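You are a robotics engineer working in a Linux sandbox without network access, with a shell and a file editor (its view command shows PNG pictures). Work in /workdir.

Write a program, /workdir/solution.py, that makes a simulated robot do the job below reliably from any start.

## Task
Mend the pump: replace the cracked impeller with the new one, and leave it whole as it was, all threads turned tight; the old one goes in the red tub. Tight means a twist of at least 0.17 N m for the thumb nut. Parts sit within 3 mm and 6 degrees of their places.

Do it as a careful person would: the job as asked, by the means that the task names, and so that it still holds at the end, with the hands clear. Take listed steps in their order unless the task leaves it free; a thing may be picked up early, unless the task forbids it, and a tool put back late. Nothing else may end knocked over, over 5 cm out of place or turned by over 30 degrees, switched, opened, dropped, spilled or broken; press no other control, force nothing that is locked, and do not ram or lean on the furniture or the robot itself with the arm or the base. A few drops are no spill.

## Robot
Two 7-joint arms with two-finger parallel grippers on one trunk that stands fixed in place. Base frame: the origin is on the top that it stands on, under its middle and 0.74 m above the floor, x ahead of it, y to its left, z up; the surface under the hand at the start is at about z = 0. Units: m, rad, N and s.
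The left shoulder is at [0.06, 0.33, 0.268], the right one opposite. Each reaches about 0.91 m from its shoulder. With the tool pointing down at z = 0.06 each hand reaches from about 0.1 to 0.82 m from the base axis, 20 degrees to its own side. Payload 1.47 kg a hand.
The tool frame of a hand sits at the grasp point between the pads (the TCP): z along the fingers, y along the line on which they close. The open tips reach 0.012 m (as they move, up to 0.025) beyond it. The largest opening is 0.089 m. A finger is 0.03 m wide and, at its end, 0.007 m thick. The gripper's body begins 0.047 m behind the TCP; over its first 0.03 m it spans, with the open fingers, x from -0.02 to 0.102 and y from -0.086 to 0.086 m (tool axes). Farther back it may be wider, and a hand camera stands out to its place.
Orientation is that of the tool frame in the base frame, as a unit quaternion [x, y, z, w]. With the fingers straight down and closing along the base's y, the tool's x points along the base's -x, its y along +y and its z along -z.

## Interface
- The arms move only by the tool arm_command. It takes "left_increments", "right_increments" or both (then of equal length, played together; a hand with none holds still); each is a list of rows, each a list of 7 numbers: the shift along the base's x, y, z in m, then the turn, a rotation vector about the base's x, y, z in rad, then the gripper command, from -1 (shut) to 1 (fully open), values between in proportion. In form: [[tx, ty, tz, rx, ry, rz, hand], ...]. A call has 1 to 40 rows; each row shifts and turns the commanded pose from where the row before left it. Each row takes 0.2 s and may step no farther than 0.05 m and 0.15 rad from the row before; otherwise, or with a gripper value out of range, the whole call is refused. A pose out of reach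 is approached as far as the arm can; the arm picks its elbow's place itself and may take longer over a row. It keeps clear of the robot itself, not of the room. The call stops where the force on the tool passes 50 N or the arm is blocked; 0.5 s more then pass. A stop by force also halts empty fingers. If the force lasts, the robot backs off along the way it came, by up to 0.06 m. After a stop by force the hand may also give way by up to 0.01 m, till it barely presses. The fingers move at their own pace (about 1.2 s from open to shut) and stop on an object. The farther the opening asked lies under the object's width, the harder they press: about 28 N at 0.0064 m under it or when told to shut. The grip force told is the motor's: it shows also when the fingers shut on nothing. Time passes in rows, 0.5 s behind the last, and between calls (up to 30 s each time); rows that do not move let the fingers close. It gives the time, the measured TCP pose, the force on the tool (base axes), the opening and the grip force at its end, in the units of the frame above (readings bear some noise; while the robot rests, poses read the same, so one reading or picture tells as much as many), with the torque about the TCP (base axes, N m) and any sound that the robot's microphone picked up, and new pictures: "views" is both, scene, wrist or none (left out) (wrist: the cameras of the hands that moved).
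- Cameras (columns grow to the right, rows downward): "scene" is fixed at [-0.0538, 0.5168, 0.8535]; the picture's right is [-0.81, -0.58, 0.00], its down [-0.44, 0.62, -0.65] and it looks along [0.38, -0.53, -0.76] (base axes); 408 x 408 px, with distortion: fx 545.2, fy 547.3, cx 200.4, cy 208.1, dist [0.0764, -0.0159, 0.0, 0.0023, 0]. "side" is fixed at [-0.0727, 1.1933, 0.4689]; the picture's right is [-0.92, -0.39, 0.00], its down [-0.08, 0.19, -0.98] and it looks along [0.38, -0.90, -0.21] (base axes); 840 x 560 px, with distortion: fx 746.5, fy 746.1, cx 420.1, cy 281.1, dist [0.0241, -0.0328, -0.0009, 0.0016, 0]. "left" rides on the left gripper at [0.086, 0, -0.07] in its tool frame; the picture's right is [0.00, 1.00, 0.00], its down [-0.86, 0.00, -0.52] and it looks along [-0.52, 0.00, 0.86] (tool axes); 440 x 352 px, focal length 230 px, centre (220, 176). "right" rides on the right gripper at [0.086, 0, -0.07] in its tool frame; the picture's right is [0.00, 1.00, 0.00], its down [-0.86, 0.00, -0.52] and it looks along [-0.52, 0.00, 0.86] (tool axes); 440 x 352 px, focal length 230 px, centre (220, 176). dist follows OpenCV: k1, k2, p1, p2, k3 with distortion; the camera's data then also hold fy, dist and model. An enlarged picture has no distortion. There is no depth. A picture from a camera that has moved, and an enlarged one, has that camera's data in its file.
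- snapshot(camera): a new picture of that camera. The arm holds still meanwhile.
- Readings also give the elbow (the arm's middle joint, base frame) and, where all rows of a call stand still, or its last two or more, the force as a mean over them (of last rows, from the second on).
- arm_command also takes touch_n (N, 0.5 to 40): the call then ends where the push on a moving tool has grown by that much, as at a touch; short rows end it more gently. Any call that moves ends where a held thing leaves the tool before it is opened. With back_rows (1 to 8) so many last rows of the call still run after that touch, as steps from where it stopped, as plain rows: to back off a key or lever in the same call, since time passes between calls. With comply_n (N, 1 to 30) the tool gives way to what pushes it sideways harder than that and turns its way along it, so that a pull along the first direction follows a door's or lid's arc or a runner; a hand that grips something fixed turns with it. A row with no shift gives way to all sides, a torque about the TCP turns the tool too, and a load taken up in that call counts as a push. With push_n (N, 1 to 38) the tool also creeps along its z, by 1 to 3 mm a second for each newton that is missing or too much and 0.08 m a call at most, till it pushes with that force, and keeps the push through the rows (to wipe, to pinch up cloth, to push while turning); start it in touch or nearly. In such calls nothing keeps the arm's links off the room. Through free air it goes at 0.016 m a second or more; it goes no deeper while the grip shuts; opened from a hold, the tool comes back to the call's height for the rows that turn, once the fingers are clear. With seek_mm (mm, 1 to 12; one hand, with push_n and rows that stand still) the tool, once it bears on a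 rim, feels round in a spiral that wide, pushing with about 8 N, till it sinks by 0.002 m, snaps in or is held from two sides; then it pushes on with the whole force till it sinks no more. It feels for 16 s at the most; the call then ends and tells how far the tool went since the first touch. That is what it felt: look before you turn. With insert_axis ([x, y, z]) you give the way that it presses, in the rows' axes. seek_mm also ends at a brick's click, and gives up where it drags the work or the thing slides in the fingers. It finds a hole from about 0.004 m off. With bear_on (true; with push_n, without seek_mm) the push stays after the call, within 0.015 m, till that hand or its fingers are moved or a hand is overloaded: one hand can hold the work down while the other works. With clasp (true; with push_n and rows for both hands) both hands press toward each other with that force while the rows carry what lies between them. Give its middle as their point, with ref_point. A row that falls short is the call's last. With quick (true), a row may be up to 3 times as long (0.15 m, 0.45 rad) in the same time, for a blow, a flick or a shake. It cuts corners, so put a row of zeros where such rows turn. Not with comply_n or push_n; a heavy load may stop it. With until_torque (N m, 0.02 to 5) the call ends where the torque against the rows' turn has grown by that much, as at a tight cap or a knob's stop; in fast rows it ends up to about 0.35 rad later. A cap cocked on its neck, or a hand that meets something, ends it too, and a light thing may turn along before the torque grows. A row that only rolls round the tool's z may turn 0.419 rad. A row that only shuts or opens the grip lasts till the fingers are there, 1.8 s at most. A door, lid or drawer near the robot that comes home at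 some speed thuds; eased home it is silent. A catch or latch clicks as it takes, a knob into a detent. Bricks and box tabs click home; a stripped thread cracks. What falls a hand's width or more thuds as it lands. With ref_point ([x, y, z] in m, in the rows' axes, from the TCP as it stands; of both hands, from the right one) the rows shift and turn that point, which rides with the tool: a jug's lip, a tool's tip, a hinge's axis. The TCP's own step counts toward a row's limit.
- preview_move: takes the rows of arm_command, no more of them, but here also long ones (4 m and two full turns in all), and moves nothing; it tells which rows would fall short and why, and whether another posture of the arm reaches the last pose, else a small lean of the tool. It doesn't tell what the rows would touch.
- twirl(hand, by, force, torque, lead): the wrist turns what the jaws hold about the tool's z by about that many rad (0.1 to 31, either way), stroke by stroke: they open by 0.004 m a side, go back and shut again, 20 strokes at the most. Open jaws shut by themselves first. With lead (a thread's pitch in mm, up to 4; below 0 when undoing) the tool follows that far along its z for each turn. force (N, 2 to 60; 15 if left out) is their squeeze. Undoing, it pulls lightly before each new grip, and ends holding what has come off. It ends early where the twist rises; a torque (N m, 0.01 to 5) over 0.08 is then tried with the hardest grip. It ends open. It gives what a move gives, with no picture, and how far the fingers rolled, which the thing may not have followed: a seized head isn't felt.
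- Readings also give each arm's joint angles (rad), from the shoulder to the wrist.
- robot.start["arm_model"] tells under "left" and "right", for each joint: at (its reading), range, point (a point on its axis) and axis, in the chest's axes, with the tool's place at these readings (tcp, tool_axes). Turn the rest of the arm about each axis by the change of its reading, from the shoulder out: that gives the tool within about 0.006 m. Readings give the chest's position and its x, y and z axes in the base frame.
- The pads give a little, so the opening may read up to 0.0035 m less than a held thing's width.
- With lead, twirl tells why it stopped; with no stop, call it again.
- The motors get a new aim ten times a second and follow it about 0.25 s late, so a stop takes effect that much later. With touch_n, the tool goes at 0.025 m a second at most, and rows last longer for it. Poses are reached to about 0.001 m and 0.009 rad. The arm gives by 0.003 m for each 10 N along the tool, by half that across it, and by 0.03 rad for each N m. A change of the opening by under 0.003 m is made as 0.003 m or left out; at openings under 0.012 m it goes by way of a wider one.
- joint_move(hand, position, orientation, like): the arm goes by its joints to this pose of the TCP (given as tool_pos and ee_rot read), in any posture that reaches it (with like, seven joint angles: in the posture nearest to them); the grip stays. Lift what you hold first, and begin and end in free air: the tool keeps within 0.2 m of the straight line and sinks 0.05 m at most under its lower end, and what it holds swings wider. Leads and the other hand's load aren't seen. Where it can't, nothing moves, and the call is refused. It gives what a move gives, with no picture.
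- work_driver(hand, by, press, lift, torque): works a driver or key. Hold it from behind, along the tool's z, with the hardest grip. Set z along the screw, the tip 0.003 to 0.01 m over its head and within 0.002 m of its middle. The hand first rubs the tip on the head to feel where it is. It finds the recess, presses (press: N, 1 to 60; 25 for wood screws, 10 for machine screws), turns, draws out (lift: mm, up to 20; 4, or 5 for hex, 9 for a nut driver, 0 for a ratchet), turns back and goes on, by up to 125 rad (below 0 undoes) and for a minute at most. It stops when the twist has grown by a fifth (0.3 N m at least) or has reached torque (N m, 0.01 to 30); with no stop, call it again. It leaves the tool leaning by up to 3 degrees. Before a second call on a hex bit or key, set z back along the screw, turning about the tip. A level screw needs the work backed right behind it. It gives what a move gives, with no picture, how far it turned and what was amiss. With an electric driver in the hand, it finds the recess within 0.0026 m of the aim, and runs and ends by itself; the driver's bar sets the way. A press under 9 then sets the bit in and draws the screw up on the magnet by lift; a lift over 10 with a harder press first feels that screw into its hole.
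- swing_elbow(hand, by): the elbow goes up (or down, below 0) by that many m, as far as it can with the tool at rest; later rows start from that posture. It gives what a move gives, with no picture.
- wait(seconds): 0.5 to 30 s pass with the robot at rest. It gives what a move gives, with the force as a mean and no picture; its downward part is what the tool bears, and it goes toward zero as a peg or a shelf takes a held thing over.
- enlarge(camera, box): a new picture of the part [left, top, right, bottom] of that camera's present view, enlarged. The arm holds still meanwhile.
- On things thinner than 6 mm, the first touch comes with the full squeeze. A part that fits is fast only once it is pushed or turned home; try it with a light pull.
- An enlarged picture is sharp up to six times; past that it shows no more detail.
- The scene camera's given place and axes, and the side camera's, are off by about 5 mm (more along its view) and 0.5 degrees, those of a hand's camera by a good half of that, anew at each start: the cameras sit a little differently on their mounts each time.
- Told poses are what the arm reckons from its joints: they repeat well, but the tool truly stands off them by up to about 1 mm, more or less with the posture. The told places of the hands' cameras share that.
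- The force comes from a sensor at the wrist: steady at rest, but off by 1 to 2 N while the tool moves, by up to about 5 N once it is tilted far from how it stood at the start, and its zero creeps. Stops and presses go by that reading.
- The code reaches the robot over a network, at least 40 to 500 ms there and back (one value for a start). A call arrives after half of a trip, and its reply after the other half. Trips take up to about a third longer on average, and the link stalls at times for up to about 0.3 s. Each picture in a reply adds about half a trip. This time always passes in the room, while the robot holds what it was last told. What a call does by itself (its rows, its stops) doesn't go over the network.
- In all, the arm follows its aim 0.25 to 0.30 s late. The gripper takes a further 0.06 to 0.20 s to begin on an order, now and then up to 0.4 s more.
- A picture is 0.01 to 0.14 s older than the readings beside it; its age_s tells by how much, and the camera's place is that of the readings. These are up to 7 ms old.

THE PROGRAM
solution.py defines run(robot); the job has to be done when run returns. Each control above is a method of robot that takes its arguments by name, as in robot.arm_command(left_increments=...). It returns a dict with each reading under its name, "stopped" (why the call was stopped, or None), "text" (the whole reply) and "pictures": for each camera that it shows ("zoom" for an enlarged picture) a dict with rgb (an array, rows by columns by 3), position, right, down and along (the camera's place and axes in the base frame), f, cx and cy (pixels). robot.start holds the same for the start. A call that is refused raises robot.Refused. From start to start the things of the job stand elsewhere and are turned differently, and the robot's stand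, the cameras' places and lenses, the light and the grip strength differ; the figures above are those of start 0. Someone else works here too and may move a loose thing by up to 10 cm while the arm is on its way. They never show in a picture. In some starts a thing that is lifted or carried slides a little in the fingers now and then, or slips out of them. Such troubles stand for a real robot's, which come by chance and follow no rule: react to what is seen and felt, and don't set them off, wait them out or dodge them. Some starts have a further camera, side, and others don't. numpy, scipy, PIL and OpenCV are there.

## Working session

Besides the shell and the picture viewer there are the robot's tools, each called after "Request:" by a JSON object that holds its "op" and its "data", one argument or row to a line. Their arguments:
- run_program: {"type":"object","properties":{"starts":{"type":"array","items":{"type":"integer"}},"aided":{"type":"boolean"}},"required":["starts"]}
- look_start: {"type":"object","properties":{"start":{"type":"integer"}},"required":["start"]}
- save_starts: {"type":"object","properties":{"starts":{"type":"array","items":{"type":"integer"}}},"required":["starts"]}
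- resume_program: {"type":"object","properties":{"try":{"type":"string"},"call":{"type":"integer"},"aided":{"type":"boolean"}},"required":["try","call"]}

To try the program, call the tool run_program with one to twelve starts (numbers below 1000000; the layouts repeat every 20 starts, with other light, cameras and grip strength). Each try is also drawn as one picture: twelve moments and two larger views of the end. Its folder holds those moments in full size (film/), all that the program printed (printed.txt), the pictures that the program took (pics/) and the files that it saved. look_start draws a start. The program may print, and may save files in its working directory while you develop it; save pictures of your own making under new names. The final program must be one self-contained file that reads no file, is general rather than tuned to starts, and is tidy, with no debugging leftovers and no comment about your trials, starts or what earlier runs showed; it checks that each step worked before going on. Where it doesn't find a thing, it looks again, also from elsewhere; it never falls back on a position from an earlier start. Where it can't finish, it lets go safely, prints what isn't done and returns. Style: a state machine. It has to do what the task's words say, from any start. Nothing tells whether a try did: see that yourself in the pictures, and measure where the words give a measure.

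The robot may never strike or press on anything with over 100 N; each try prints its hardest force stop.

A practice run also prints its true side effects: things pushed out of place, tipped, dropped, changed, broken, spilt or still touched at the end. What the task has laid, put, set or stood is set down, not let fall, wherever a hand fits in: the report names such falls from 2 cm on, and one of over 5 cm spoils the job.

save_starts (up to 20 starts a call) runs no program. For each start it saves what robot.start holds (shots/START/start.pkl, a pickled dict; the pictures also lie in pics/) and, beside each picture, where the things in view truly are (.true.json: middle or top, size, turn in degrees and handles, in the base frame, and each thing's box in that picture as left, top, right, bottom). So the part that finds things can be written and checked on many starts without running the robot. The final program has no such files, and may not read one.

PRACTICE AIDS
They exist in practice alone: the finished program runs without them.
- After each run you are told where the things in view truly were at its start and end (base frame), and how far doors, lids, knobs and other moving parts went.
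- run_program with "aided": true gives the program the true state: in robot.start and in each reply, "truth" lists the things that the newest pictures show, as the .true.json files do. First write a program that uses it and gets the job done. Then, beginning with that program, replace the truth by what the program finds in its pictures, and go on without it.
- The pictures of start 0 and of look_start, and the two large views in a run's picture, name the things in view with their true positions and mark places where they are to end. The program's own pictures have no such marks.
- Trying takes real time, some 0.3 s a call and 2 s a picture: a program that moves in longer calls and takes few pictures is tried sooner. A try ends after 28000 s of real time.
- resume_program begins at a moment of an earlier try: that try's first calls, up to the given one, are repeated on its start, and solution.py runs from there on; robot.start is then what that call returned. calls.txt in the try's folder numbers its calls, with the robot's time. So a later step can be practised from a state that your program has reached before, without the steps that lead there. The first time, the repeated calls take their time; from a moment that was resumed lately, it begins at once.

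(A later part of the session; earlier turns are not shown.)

View /tmp/b.png

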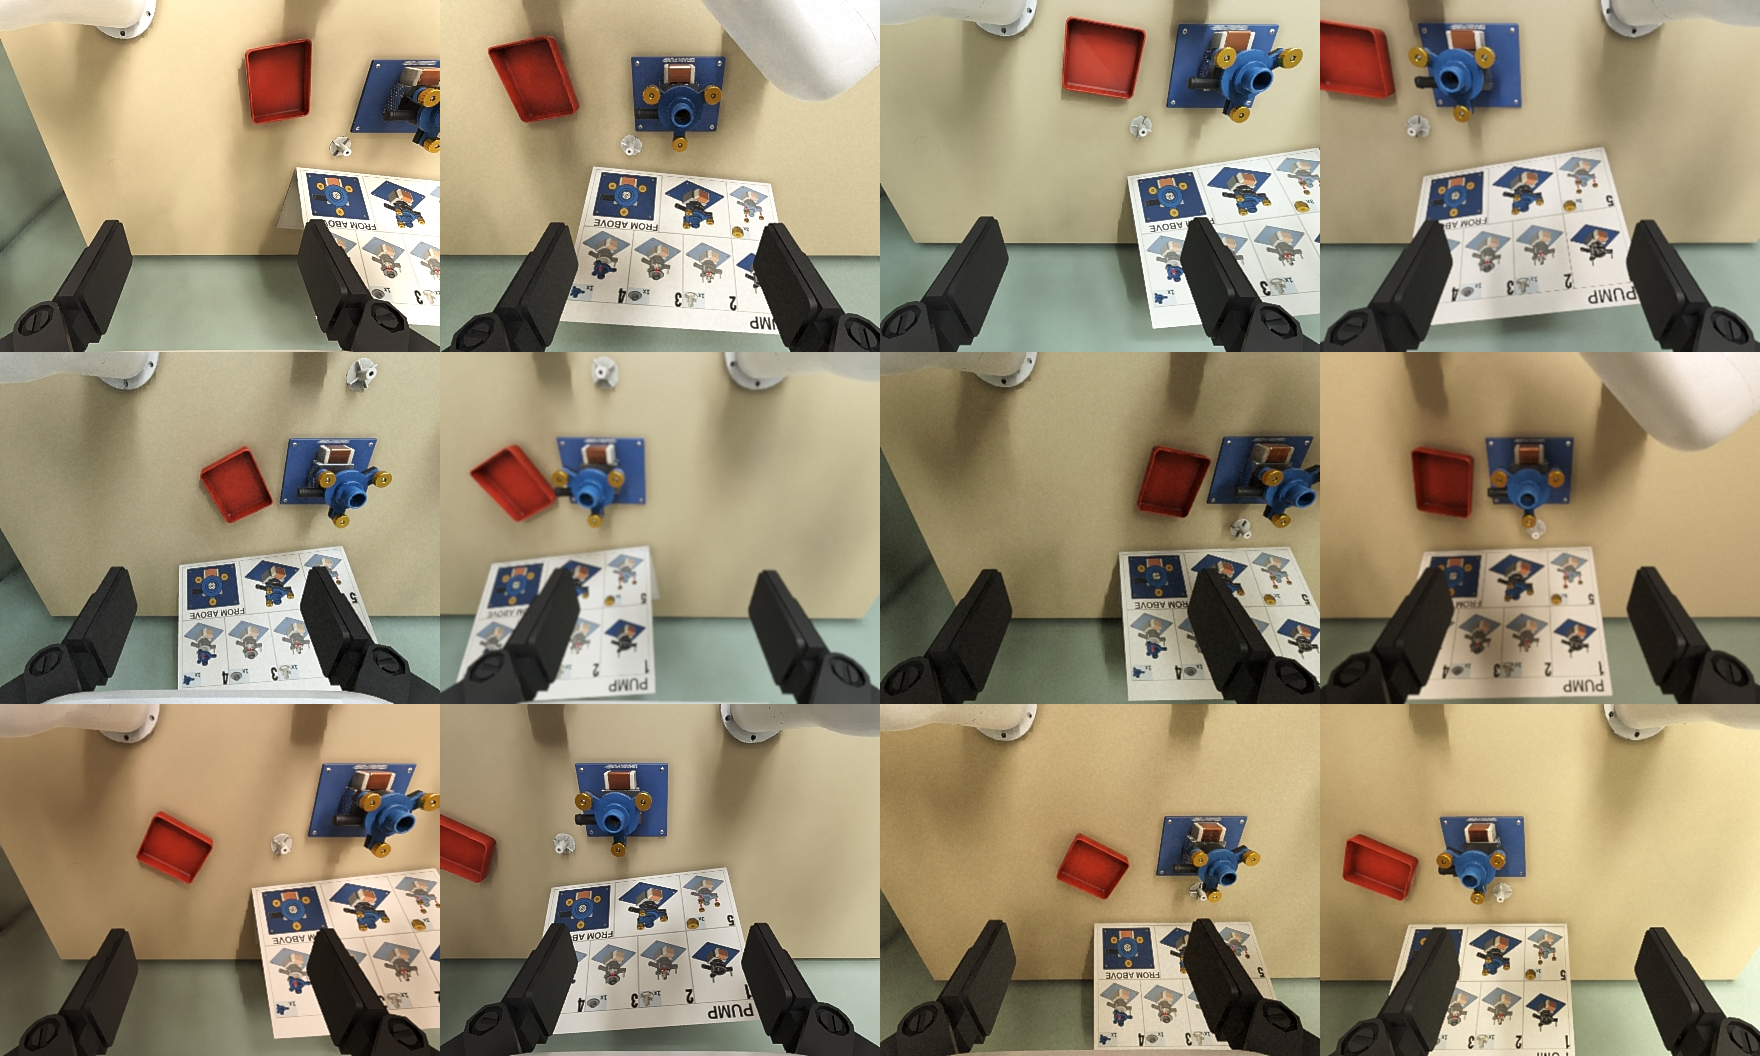

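```bash
cd /workdir; ls; cat dev.py; cat solution.py; ls runs | head -50
```

```text
__pycache__
dev.py
pics
runs
shots
solution.py
start0
tools
import numpy as np, time
from scipy.spatial.transform import Rotation as R
D=R.from_quat([0,1,0,0])
def down(yaw=0.0): return R.from_rotvec([0,0,yaw])*D
def G(w): return float(np.clip(2*w/0.089-1,-1,1))
SKIP=('chest','elbow','joint angles')
class H:
    def __init__(s,robot,hand,g=1):
        s.rb=robot; s.h=hand; s.r=robot.start; s.g=g; s.verbose=True; s.sync()
    def sync(s): s.cp=s.p; s.cq=s.q
    @property
    def p(s): return np.array(s.r[s.h+'_tool_pos'])
    @property
    def q(s): return R.from_quat(s.r[s.h+'_ee_rot'])
    def show(s,tag):
        r=s.r; o='right' if s.h=='left' else 'left'
        known=('clock',s.h+'_',o+'_','chest',s.h+' joints allow',o+' joints allow')
        extra=[l for l in r['text'].split('\n') if not l.startswith(known)]
        e=(s.q*D.inv()).as_rotvec()
        print(f"[{tag}] t={r['clock']} p={r[s.h+'_tool_pos']} rot={np.round(e,3).tolist()} F={r[s.h+'_force']} T={r[s.h+'_wrist_torque']} o={r[s.h+'_opening']} gf={r[s.h+'_gripper_force']} j7={r[s.h+'_joint angles'][6]} st={str(r['stopped'])[:0]}",' | '.join(extra).replace('the commanded pose now lies on the row\'s line, as far along as the tool got','').replace('the force on the tool changed by as much as was asked','touch'))
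    def rows(s,rows,tag='rows',**kw):
        s.r=s.rb.arm_command(**{s.h+'_increments':[[float(x) for x in r] for r in rows]},**kw)
        for r in rows: s.cp=s.cp+np.array(r[:3]); s.cq=R.from_rotvec(r[3:6])*s.cq
        if s.r['stopped'] or 'push_n' in kw or 'comply_n' in kw: s.sync()
        if s.verbose: s.show(tag)
        return s.r
    def by(s,d,w=(0,0,0),g=None,step=0.04,tag='by',**kw):
        if g is not None: s.g=g
        d=np.array(d,float); w=np.array(w,float)
        n=int(max(np.linalg.norm(d)/step,np.linalg.norm(w)/0.14))+1
        return s.rows([[*(d/n),*(w/n),s.g]]*n,tag=tag,**kw)
    def go(s,pos,rot=D,g=None,tag='go',**kw):
        return s.by(np.array(pos)-s.cp,(rot*s.cq.inv()).as_rotvec(),g,tag=tag,**kw)
    def grip(s,g,n=1):
        s.g=g; return s.rows([[0,0,0,0,0,0,g]]*n,tag='grip')
    def call(s,name,**kw):
        t=time.time(); s.r=getattr(s.rb,name)(**kw); s.sync(); s.show(name+' %.0fs'%(time.time()-t)); return s.r
    def snap(s,cam=None): return s.rb.snapshot(camera=cam or s.h)
    def zoom(s,pt,half,cam=None):
        cam=cam or s.h
        if cam==s.h:
            M=s.q.as_matrix(); c=s.p+M@[0.086,0,-0.07]; ri=M@[0,1,0]; dn=M@[-0.856,0,-0.517]; al=M@[-0.517,0,0.856]; f,cx,cy=230,220,176; W,Hh=440,352
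        else:
            pc=s.rb.snapshot(camera=cam)['pictures'][cam]
            c,ri,dn,al,f,cx,cy=[pc[k] for k in('position','right','down','along','f','cx','cy')]; Hh,W=pc['rgb'].shape[:2]
        v=np.array(pt)-c; z=v@al; u=cx+f*(v@ri)/z; w=cy+f*(v@dn)/z; hh=f*half/z
        box=[int(max(0,u-hh*1.25)),int(max(0,w-hh)),int(min(W,u+hh*1.25)),int(min(Hh,w+hh))]
        return s.rb.enlarge(camera=cam,box=box)
def truth(r,*names):
    for t in r.get('truth',[]):
        if 'centre' in t and (not names or any(n in t['name'] for n in names)): print('   ',t['name'],t['centre'],t['yaw'],t['tilt'],t['foot_top_z'])
def undo(L,x,y):
    L.verbose=False
    L.go([x,y,0.19],g=G(0.04),rot=L.cq)
    j7=L.r[L.h+'_joint angles'][6]
    L.by([0,0,0],[0,0,-2.85-j7])
    L.go([x,y,0.131],L.cq)
    gs=G(0.021); go=G(0.033)
    for k in range(20):
        pull=k>=5
        L.rows([[0,0,0,0,0,0,gs]]+[[0,0,0,0,0,0.415,gs]]*14+([[0,0,0.003,0,0,0,gs]]+[[0,0,0,0,0,0,gs]]*2 if pull else []),tag='turn')
        L.show('turn%d'%k)
        if pull and L.r[L.h+'_mean force'][2]>-2: break
        L.rows(([[0,0,-0.003,0,0,0,gs]] if pull else [])+[[0,0,0,0,0,0,go],[0,0,0.00074,0,0,0,go]]+[[0,0,0,0,0,-0.415,go]]*14,tag='back')
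    L.g=gs; L.verbose=True
    L.by([0,0,0.045])
    L.rows([[0,0,0,0,0,-0.415,gs]]*12)
def resumed(robot,g,hand='left'):
    L=H.__new__(H); L.rb=robot; L.h=hand; L.g=g; L.verbose=True
    L.r=robot.arm_command(**{hand+'_increments':[[0,0,0,0,0,0,g]]}); L.sync(); return L
def probe(L,x,y,z0,depth,offs,touch=4):
    L.verbose=False
    for dx,dy in offs:
        L.go([x+dx,y+dy,z0])
        p=L.p
        L.by([0,0,-depth],step=0.002,touch_n=touch); L.show('probe %.1f %.1f'%((p[0]-x)*1e3,(p[1]-y)*1e3))
        L.by([0,0,z0-L.p[2]],step=0.01)
    L.verbose=True
import sys,pickle; sys.path.insert(0,'/workdir')
from dev import *
def run(robot):
    data=[]
    L=H(robot,'left'); Rr=H(robot,'right'); L.verbose=Rr.verbose=False
    def keep(tag,h,r):
        pic=list(r['pictures'].values())[0]
        data.append(dict(tag=tag,hand=h.h,pic=pic,p=h.p,q=h.q.as_quat(),o=h.r[h.h+'_opening'],truth=r.get('truth')))
        pickle.dump(data,open('data.pkl','wb'))
        return r
    if L.p[1]<0.17:
        L.go([0.21,0.17,0.40]); Rr.go([0.21,-0.17,0.40])
    else:
        Rr.go([0.21,-0.17,0.40]); L.go([0.21,0.17,0.40])
    L.show('L'); Rr.show('R')
    T={}
    for h in (L,Rr):
        r=keep('survey',h,h.snap())
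        for t in r['truth']:
            if 'centre' in t: T[t['name']]=t
        keep('finger',h,robot.enlarge(camera=h.h,box=[80,190,360,300]))
    px,py=T['inlet plate']['centre'][:2] if 'inlet plate' in T else np.array(T['pump cover']['centre'][:2])-[0.013,0]
    L.go([0.3,0.5,0.35]); h=Rr
    h.go([px,py,0.3])
    for yaw in (0,-1.57,-3.1):
        h.go([px,py,0.19],down(yaw)); h.show('pump')
        keep('pump',h,h.zoom([px,py,0.119],0.06))
    h.go([px,py,0.22],down(-1.57)); h.go([px,py,0.22])
    c=np.array(T['new impeller']['centre'][:2])
    for k in range(6):
        h.go([*c,0.2],g=G(0.04))
        h.go([*c,0.09]); r=keep('imp',h,h.zoom([*c,0.02],0.05))
        t=[t for t in r['truth'] if t['name']=='new impeller']
        if not t: t=[t for t in h.snap()['truth'] if t['name']=='new impeller']
        if not t or t[0]['tilt']>5: print('lost',t); break
        if np.linalg.norm(t[0]['centre'][:2]-c)>0.002: print('moved',t[0]['centre'],c)
        c=np.array(t[0]['centre'][:2])
        h.go([*c,0.09]); h.go([*c,0.046]); h.grip(-1); 
        ok=True
        for tgt in ([*c,0.2],[px,py,0.2],[*c,0.2],[*c,0.06]):
            h.go(tgt)
            if h.r['stopped'] or h.r['right_opening']<0.005: h.show('STOP'); ok=False; break
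        r=keep('held',h,h.zoom(h.p+[0,0,-0.022],0.035))
        for t in r['truth']:
            if t['name']=='new impeller': print(k,'in hand',np.round((np.array(t['centre'])-h.p)*1e3,1),t['yaw'],t['tilt'],h.r['right_opening'],h.r['right_gripper_force'],h.r['clock'])
        if not ok:
            h.go([*h.cp[:2],0.3],g=1); r=keep('dropped',h,h.snap()); truth(r,'new')
            t=[t for t in r['truth'] if t['name']=='new impeller']
            if not t or t[0]['tilt']>5: break
            c=np.array(t[0]['centre'][:2]); continue
        h.by([0,0,-0.025],step=0.003,touch_n=3); h.grip(G(0.04)); h.by([0,0,0.04])
002_start2
003_start2
004_start2
005_start2
006_start2
007_start2
008_start2
009_start2
010_start2
011_start0
011_start1
011_start10
011_start11
011_start2
011_start3
011_start4
011_start5
011_start6
011_start7
011_start8
011_start9
```

```bash
cd /workdir; cat tools/mont.py; ls shots/0 shots/0/pics; cat shots/0/pics/*right.true.json 2>/dev/null | head -80; python -c "
import pickle
d=pickle.load(open('shots/0/start.pkl','rb'))
for k,v in d.items():
    if k=='pictures':
        for c,p in v.items(): print(c,{kk:(vv if kk!='rgb' else vv.shape) for kk,vv in p.items()})
    else: print(k,str(v)[:1500])
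"
```

```text
import sys
from PIL import Image, ImageDraw
# usage: mont.py out cols cellwidth files...
out=sys.argv[1]; cols=int(sys.argv[2]); w=int(sys.argv[3]); fs=sys.argv[4:]
h=int(w*0.8)
M=Image.new('RGB',(w*cols,h*((len(fs)+cols-1)//cols)))
for k,f in enumerate(fs):
    i=Image.open(f).convert('RGB'); s=min(w/i.width,h/i.height)
    i=i.resize((int(i.width*s),int(i.height*s)),Image.LANCZOS)
    ImageDraw.Draw(i).text((3,3),'/'.join(f.split('/')[-3::2])[-34:],fill=(255,0,255))
    M.paste(i,((k%cols)*w,(k//cols)*h))
M.save(out)
shots/0:
pics
start.pkl

shots/0/pics:
000_left.json
000_left.png
000_left.true.json
000_right.json
000_right.png
000_right.true.json
000_scene.json
000_scene.png
000_scene.true.json
000_side.json
000_side.png
000_side.true.json
{"time_s": 0.0, "things": [{"name": "new impeller", "centre": [0.412, 0.152, 0.018], "size": [0.046, 0.046, 0.036], "yaw": -110.0, "tilt": 0, "foot_top_z": [0.0, 0.036], "box": [311, 97, 339, 125]}, {"name": "inlet plate", "centre": [0.274, 0.15, 0.097], "size": [0.068, 0.068, 0.025], "yaw": -90.0, "tilt": 0, "foot_top_z": [0.084, 0.109], "box": [354, 0, 409, 19]}, {"name": "pump cover", "centre": [0.287, 0.15, 0.116], "size": [0.112, 0.1, 0.046], "yaw": -90.0, "tilt": 0, "foot_top_z": [0.093, 0.139], "box": [350, 0, 432, 69]}, {"name": "thumb nut", "centre": [0.326, 0.15, 0.11], "size": [0.025, 0.025, 0.018], "yaw": -90.0, "tilt": 0, "foot_top_z": [0.101, 0.119], "box": [364, 46, 394, 73]}, {"name": "thumb nut", "centre": [0.248, 0.195, 0.11], "size": [0.025, 0.025, 0.018], "yaw": -90.0, "tilt": 0, "foot_top_z": [0.101, 0.119]}, {"name": "thumb nut", "centre": [0.248, 0.105, 0.11], "size": [0.025, 0.025, 0.018], "yaw": -90.0, "tilt": 0, "foot_top_z": [0.101, 0.119]}, {"name": "red tub", "top": [0.382, -0.046, 0.004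], "size": [0.124, 0.104], "yaw": 92.0}, {"name": "red tub", "centre": [0.382, -0.046, 0.018], "size": [0.13, 0.11, 0.035], "yaw": 92.0, "tilt": 0, "foot_top_z": [0.0, 0.035], "box": [161, 54, 252, 132]}, {"name": "leaflet", "centre": [0.603, 0.16, 0.133], "size": [0.42, 0.193, 0.265], "yaw": -90.0, "tilt": 0, "foot_top_z": [0.0, 0.265], "box": [203, 160, 440, 345]}]}stopped None
text clock: 0.0
left_tool_pos: [0.3481, 0.3051, 0.3869]
left_ee_rot: [0.0, 1.0, -0.001, 0.001]
left_force: [0.0, 0.0, 0.0]
left_wrist_torque: [0.01, 0.0, 0.0]
left_opening: 0.0888
left_gripper_force: 0.0
left_joint angles: [1.115, -0.827, -0.576, 2.1, -0.421, 1.763, -2.525]
left_elbow: [0.0039, 0.5099, 0.4991]
right_tool_pos: [0.3906, -0.0279, 0.3266]
right_ee_rot: [0.001, 1.0, 0.0, 0.0]
right_force: [0.0, 0.0, 0.0]
right_wrist_torque: [0.0, 0.0, 0.0]
right_opening: 0.0888
right_gripper_force: 0.0
right_joint angles: [0.782, -0.108, -0.038, 1.878, -0.003, 1.372, -2.396]
right_elbow: [0.0761, -0.317, 0.5649]
chest position: [-0.0001, -0.0002, 0.2681]
chest axes: [[1.0, 0.0, 0.0], [0.0, 1.0, 0.0], [0.0, 0.0, 1.0]]
clock 0.0
left_tool_pos [0.3481, 0.3051, 0.3869]
left_ee_rot [0.0, 1.0, -0.001, 0.001]
left_force [0.0, 0.0, 0.0]
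left_wrist_torque [0.01, 0.0, 0.0]
left_opening 0.0888
left_gripper_force 0.0
left_joint angles [1.115, -0.827, -0.576, 2.1, -0.421, 1.763, -2.525]
left_elbow [0.0039, 0.5099, 0.4991]
right_tool_pos [0.3906, -0.0279, 0.3266]
right_ee_rot [0.001, 1.0, 0.0, 0.0]
right_force [0.0, 0.0, 0.0]
right_wrist_torque [0.0, 0.0, 0.0]
right_opening 0.0888
right_gripper_force 0.0
right_joint angles [0.782, -0.108, -0.038, 1.878, -0.003, 1.372, -2.396]
right_elbow [0.0761, -0.317, 0.5649]
chest position [-0.0001, -0.0002, 0.2681]
chest axes [[1.0, 0.0, 0.0], [0.0, 1.0, 0.0], [0.0, 0.0, 1.0]]
scene {'position': array([-0.0538,  0.5168,  0.8535]), 'right': array([-0.8139, -0.581 ,  0.    ]), 'down': array([-0.442 ,  0.6192, -0.6491]), 'along': array([ 0.3771, -0.5283, -0.7607]), 'f': 545.2, 'cx': 200.4, 'cy': 208.1, 'fy': 547.3, 'dist': array([ 0.0764, -0.0159,  0.    ,  0.0023,  0.    ]), 'model': 'radial', 'age_s': 0.082, 'rgb': (408, 408, 3)}
right {'position': array([ 0.3039, -0.0266,  0.3962]), 'right': array([ 7.e-04,  1.e+00, -9.e-04]), 'down': array([ 8.563e-01, -1.000e-04,  5.165e-01]), 'along': array([ 0.5165, -0.0012, -0.8563]), 'f': 230.0, 'cx': 220.0, 'cy': 176.0, 'age_s': 0.07, 'rgb': (352, 440, 3)}
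left {'position': array([0.2616, 0.3048, 0.4578]), 'right': array([-0.0012,  1.    , -0.0025]), 'down': array([0.8558, 0.0024, 0.5173]), 'along': array([ 0.5174, -0.0015, -0.8558]), 'f': 230.0, 'cx': 220.0, 'cy': 176.0, 'age_s': 0.081, 'rgb': (352, 440, 3)}
side {'position': array([-0.0727,  1.1933,  0.4689]), 'right': array([-0.9221, -0.387 ,  0.    ]), 'down': array([-0.0812,  0.1935, -0.9777]), 'along': array([ 0.3784, -0.9016, -0.2098]), 'f': 746.5, 'cx': 420.1, 'cy': 281.1, 'fy': 746.1, 'dist': array([ 0.0241, -0.0328, -0.0009,  0.0016,  0.    ]), 'model': 'radial', 'age_s': 0.098, 'rgb': (560, 840, 3)}
arm_model {'left': {'at': [1.11579, -0.82781, -0.57648, 2.09946, -0.42115, 1.76226, -2.52584], 'range': [[-3.05433, 3.05433], [-2.02458, 2.05949], [-3.05433, 3.05433], [-0.05236, 3.15905], [-3.05433, 3.05433], [-1.65806, 3.10669], [-3.05433, 3.05433]], 'point': [[0.06, 0.33, 0.0], [0.06, 0.33, 0.0], [-0.0348, 0.5238, 0.1982], [0.004, 0.5097, 0.2306], [0.2856, 0.3493, 0.3658], [0.2856, 0.3493, 0.3658], [0.3478, 0.3053, 0.269]], 'axis': [[0.0, 0.0, -1.0], [0.8983, 0.4395, 0.0], [0.3237, -0.6616, -0.6764], [0.591, 0.6997, -0.4015], [-0.8013, 0.5667, -0.192], [0.5775, 0.8164, -0.0003], [-0.0013, 0.0013, 1.0]], 'slides': [False, False, False, False, False, False, False], 'tcp': [0.348, 0.3051, 0.1192], 'tool_axes': [[-1.0, -0.0001, -0.0013], [-0.0001, 1.0, -0.0013], [0.0013, -0.0013, -1.0]]}, 'right': {'at': [0.78121, -0.10804, -0.03857, 1.8771, -0.00401, 1.372, -2.39599], 'range': [[-3.05433, 3.05433], [-2.02458, 2.05949], [-3.05433, 3.05433], [-0.05236, 3.15905], [-3.05433, 3.05433], [-1.65806, 3.10669], [-3.05433, 3.05433]], 'point': [[0.06, -0.33, 0.0], [0.06, -0.33, 0.0], [0.0376, -0.3522, 0.2913], [0.076, -0.3169, 0.297], [0.3346, -0.0795, 0.3054], [0.3346, -0.0795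, 0.3054], [0.3905, -0.028, 0.2084]], 'axis': [[0.0, 0.0, 1.0], [-0.7042, 0.71, 0.0], [-0.0765, -0.0759, 0.9942], [-0.6765, 0.7364, 0.0041], [0.7214, 0.6638, -0.1972], [-0.6771, 0.7359, 0.0002], [0.0001, 0.0004, -1.0]], 'slides': [False, False, False, False, False, False, False], 'tcp': [0.3905, -0.0279, 0.0586], 'tool_axes'
```

View /workdir/start0/pics/000_side.png

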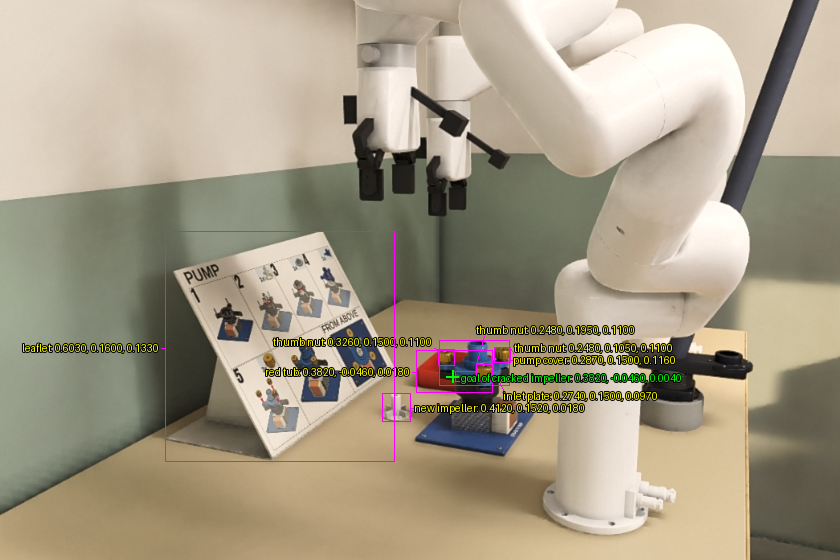

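```bash
cd /workdir; ls runs/011_start2/pics | head -40; ls runs/006_start2/pics runs/007_start2/pics | grep png; python - <<'E'
import json,glob
for s in range(20):
    T={}
    for f in glob.glob(f'shots/{s}/pics/*.true.json'):
        for t in json.load(open(f))['things']:
            if 'centre' in t and t['name']!='thumb nut': T[t['name']]=t
    g=lambda n:(T[n]['centre'][:2],T[n]['yaw']) if n in T else None
    import os
    print(s,'pump',g('inlet plate'),'imp',g('new impeller'),'tub',g('red tub'),'leaf',g('leaflet'),os.path.exists(f'shots/{s}/pics/000_side.png'))
E
```

```text
000_left.json
000_left.png
000_right.json
000_right.png
000_scene.json
000_scene.png
000_side.json
000_side.png
003_left.json
003_left.png
004_zoom.json
004_zoom.png
005_right.json
005_right.png
006_zoom.json
006_zoom.png
011_zoom.json
011_zoom.png
014_zoom.json
014_zoom.png
016_zoom.json
016_zoom.png
023_zoom.json
023_zoom.png
033_zoom.json
033_zoom.png
040_zoom.json
040_zoom.png
050_zoom.json
050_zoom.png
058_zoom.json
058_zoom.png
068_zoom.json
068_zoom.png
075_zoom.json
075_zoom.png
085_zoom.json
085_zoom.png
093_zoom.json
093_zoom.png
000_left.png
000_right.png
000_scene.png
000_side.png
030_left.png
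031_zoom.png
038_left.png
072_left.png
103_left.png
106_left.png
107_zoom.png
111_left.png
114_left.png
115_side.png
116_zoom.png
123_left.png
125_left.png
126_zoom.png
127_side.png
128_zoom.png
129_zoom.png
135_left.png
136_zoom.png
139_left.png
140_side.png
141_zoom.png
148_left.png
150_left.png
151_zoom.png
155_left.png
156_zoom.png
165_left.png
166_side.png
167_zoom.png
173_left.png
176_left.png
177_zoom.png
178_zoom.png
180_zoom.png
181_side.png
182_zoom.png
0 pump ([0.274, 0.15], -90.0) imp ([0.412, 0.152], -110.0) tub ([0.382, -0.046], 92.0) leaf ([0.603, 0.16], -90.0) True
1 pump ([0.224, 0.2], -90.0) imp ([0.327, 0.104], -119.0) tub ([0.194, -0.056], -170.0) leaf ([0.497, 0.212], -96.0) True
2 pump ([0.274, 0.1], -90.0) imp ([0.17, -0.065], 0.0) tub ([0.415, -0.242], -77.0) leaf ([0.595, 0.183], -96.0) True
3 pump ([0.274, 0.05], -90.0) imp ([0.241, -0.086], -134.0) tub ([0.334, -0.331], -92.0) leaf ([0.533, 0.062], -75.0) True
4 pump ([0.174, 0.05], -90.0) imp ([0.285, -0.082], -108.0) tub ([0.159, -0.164], -98.0) leaf ([0.462, 0.122], -80.0) True
5 pump ([0.324, 0.2], -90.0) imp ([0.409, 0.093], -85.0) tub ([0.169, 0.034], 23.0) leaf ([0.588, 0.199], -89.0) True
6 pump ([0.274, 0.05], -90.0) imp ([0.102, 0.071], -144.0) tub ([0.297, -0.133], -152.0) leaf ([0.586, -0.055], -81.0) True
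7 pump ([0.274, 0.15], -90.0) imp ([0.159, 0.051], 48.0) tub ([0.307, -0.221], -74.0) leaf ([0.556, 0.05], -78.0) True
8 pump ([0.274, 0.15], -90.0) imp ([0.407, 0.16], 168.0) tub ([0.291, -0.026], -11.0) leaf ([0.565, 0.091], -88.0) True
9 pump ([0.274, 0.15], -90.0) imp ([0.269, -0.056], -3.0) tub ([0.206, -0.203], -125.0) leaf ([0.517, 0.108], -80.0) True
10 pump ([0.224, 0.1], -90.0) imp ([0.311, -0.038], -35.0) tub ([0.316, -0.265], -120.0) leaf ([0.492, 0.127], -82.0) True
11 pump ([0.324, 0.05], -90.0) imp ([0.437, 0.076], -179.0) tub ([0.366, -0.183], -119.0) leaf None True
12 pump ([0.324, 0.1], -90.0) imp ([0.405, -0.044], 48.0) tub ([0.222, -0.154], -80.0) leaf ([0.646, 0.128], -92.0) True
13 pump ([0.224, 0.2], -90.0) imp ([0.163, 0.009], 167.0) tub None leaf ([0.518, 0.163], -103.0) True
14 pump ([0.274, 0.15], -90.0) imp ([0.272, 0.015], -7.0) tub ([0.315, -0.138], -136.0) leaf ([0.54, 0.112], -91.0) True
15 pump ([0.274, 0.15], -90.0) imp ([0.301, -0.044], 90.0) tub None leaf ([0.506, 0.116], -107.0) True
16 pump ([0.324, 0.2], -90.0) imp ([0.174, -0.096], 51.0) tub ([0.373, -0.175], -116.0) leaf ([0.537, 0.219], -100.0) True
17 pump ([0.274, 0.1], -90.0) imp ([0.388, 0.027], -10.0) tub ([0.282, -0.236], 175.0) leaf ([0.589, 0.157], -86.0) True
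18 pump ([0.324, 0.1], -90.0) imp ([0.389, 0.234], -175.0) tub ([0.331, -0.248], -107.0) leaf ([0.581, 0.109], -90.0) True
19 pump ([0.274, 0.15], -90.0) imp ([0.377, 0.014], -127.0) tub ([0.226, -0.19], -57.0) leaf ([0.576, 0.141], -78.0) True
```

```bash
cd /workdir; python tools/mont.py /tmp/m.png 4 400 runs/011_start2/pics/{003_left,004_zoom,005_right,006_zoom,011_zoom,014_zoom,023_zoom,033_zoom}.png runs/007_start2/pics/{107_zoom,116_zoom,126_zoom,129_zoom,136_zoom,141_zoom,151_zoom,156_zoom}.png
```

```text
Traceback (most recent call last):
  File "/workdir/tools/mont.py", line 8, in <module>
    i=Image.open(f).convert('RGB'); s=min(w/i.width,h/i.height)
      ~~~~~~~~~~^^^
FileNotFoundError: [Errno 2] No such file or directory: 'runs/007_start2/pics/107_zoom.png'
```

View /tmp/m.png

```text
The path /tmp/m.png does not exist. Please provide a valid path.
```

```bash
cd /workdir; ls runs/006_start2/pics | grep png | tr '\n' ' '; echo; ls runs/007_start2/pics | grep png | tr '\n' ' '; python tools/mont.py /tmp/m.png 4 400 runs/011_start2/pics/{003_left,004_zoom,005_right,006_zoom,011_zoom,014_zoom,023_zoom,033_zoom}.png runs/006_start2/pics/{107_zoom,116_zoom,126_zoom,129_zoom,136_zoom,141_zoom,151_zoom,156_zoom}.png
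```

```text
000_left.png 000_right.png 000_scene.png 000_side.png 030_left.png 031_zoom.png 038_left.png 072_left.png 103_left.png 106_left.png 107_zoom.png 111_left.png 114_left.png 115_side.png 116_zoom.png 123_left.png 125_left.png 126_zoom.png 127_side.png 128_zoom.png 
129_zoom.png 135_left.png 136_zoom.png 139_left.png 140_side.png 141_zoom.png 148_left.png 150_left.png 151_zoom.png 155_left.png 156_zoom.png 165_left.png 166_side.png 167_zoom.png 173_left.png 176_left.png 177_zoom.png 178_zoom.png 180_zoom.png 181_side.png 182_zoom.png Traceback (most recent call last):
  File "/workdir/tools/mont.py", line 8, in <module>
    i=Image.open(f).convert('RGB'); s=min(w/i.width,h/i.height)
      ~~~~~~~~~~^^^
    fp = builtins.open(filename, "rb")
FileNotFoundError: [Errno 2] No such file or directory: 'runs/006_start2/pics/129_zoom.png'
```

View /tmp/m.png

```text
The path /tmp/m.png does not exist. Please provide a valid path.
```

```bash
cd /workdir; python tools/mont.py /tmp/m.png 4 400 runs/011_start2/pics/{003_left,004_zoom,005_right,006_zoom,011_zoom,014_zoom,023_zoom,033_zoom}.png runs/006_start2/pics/{107_zoom,116_zoom,126_zoom}.png runs/007_start2/pics/{129_zoom,136_zoom,141_zoom,151_zoom,156_zoom}.png
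```

```text
(no output)
```

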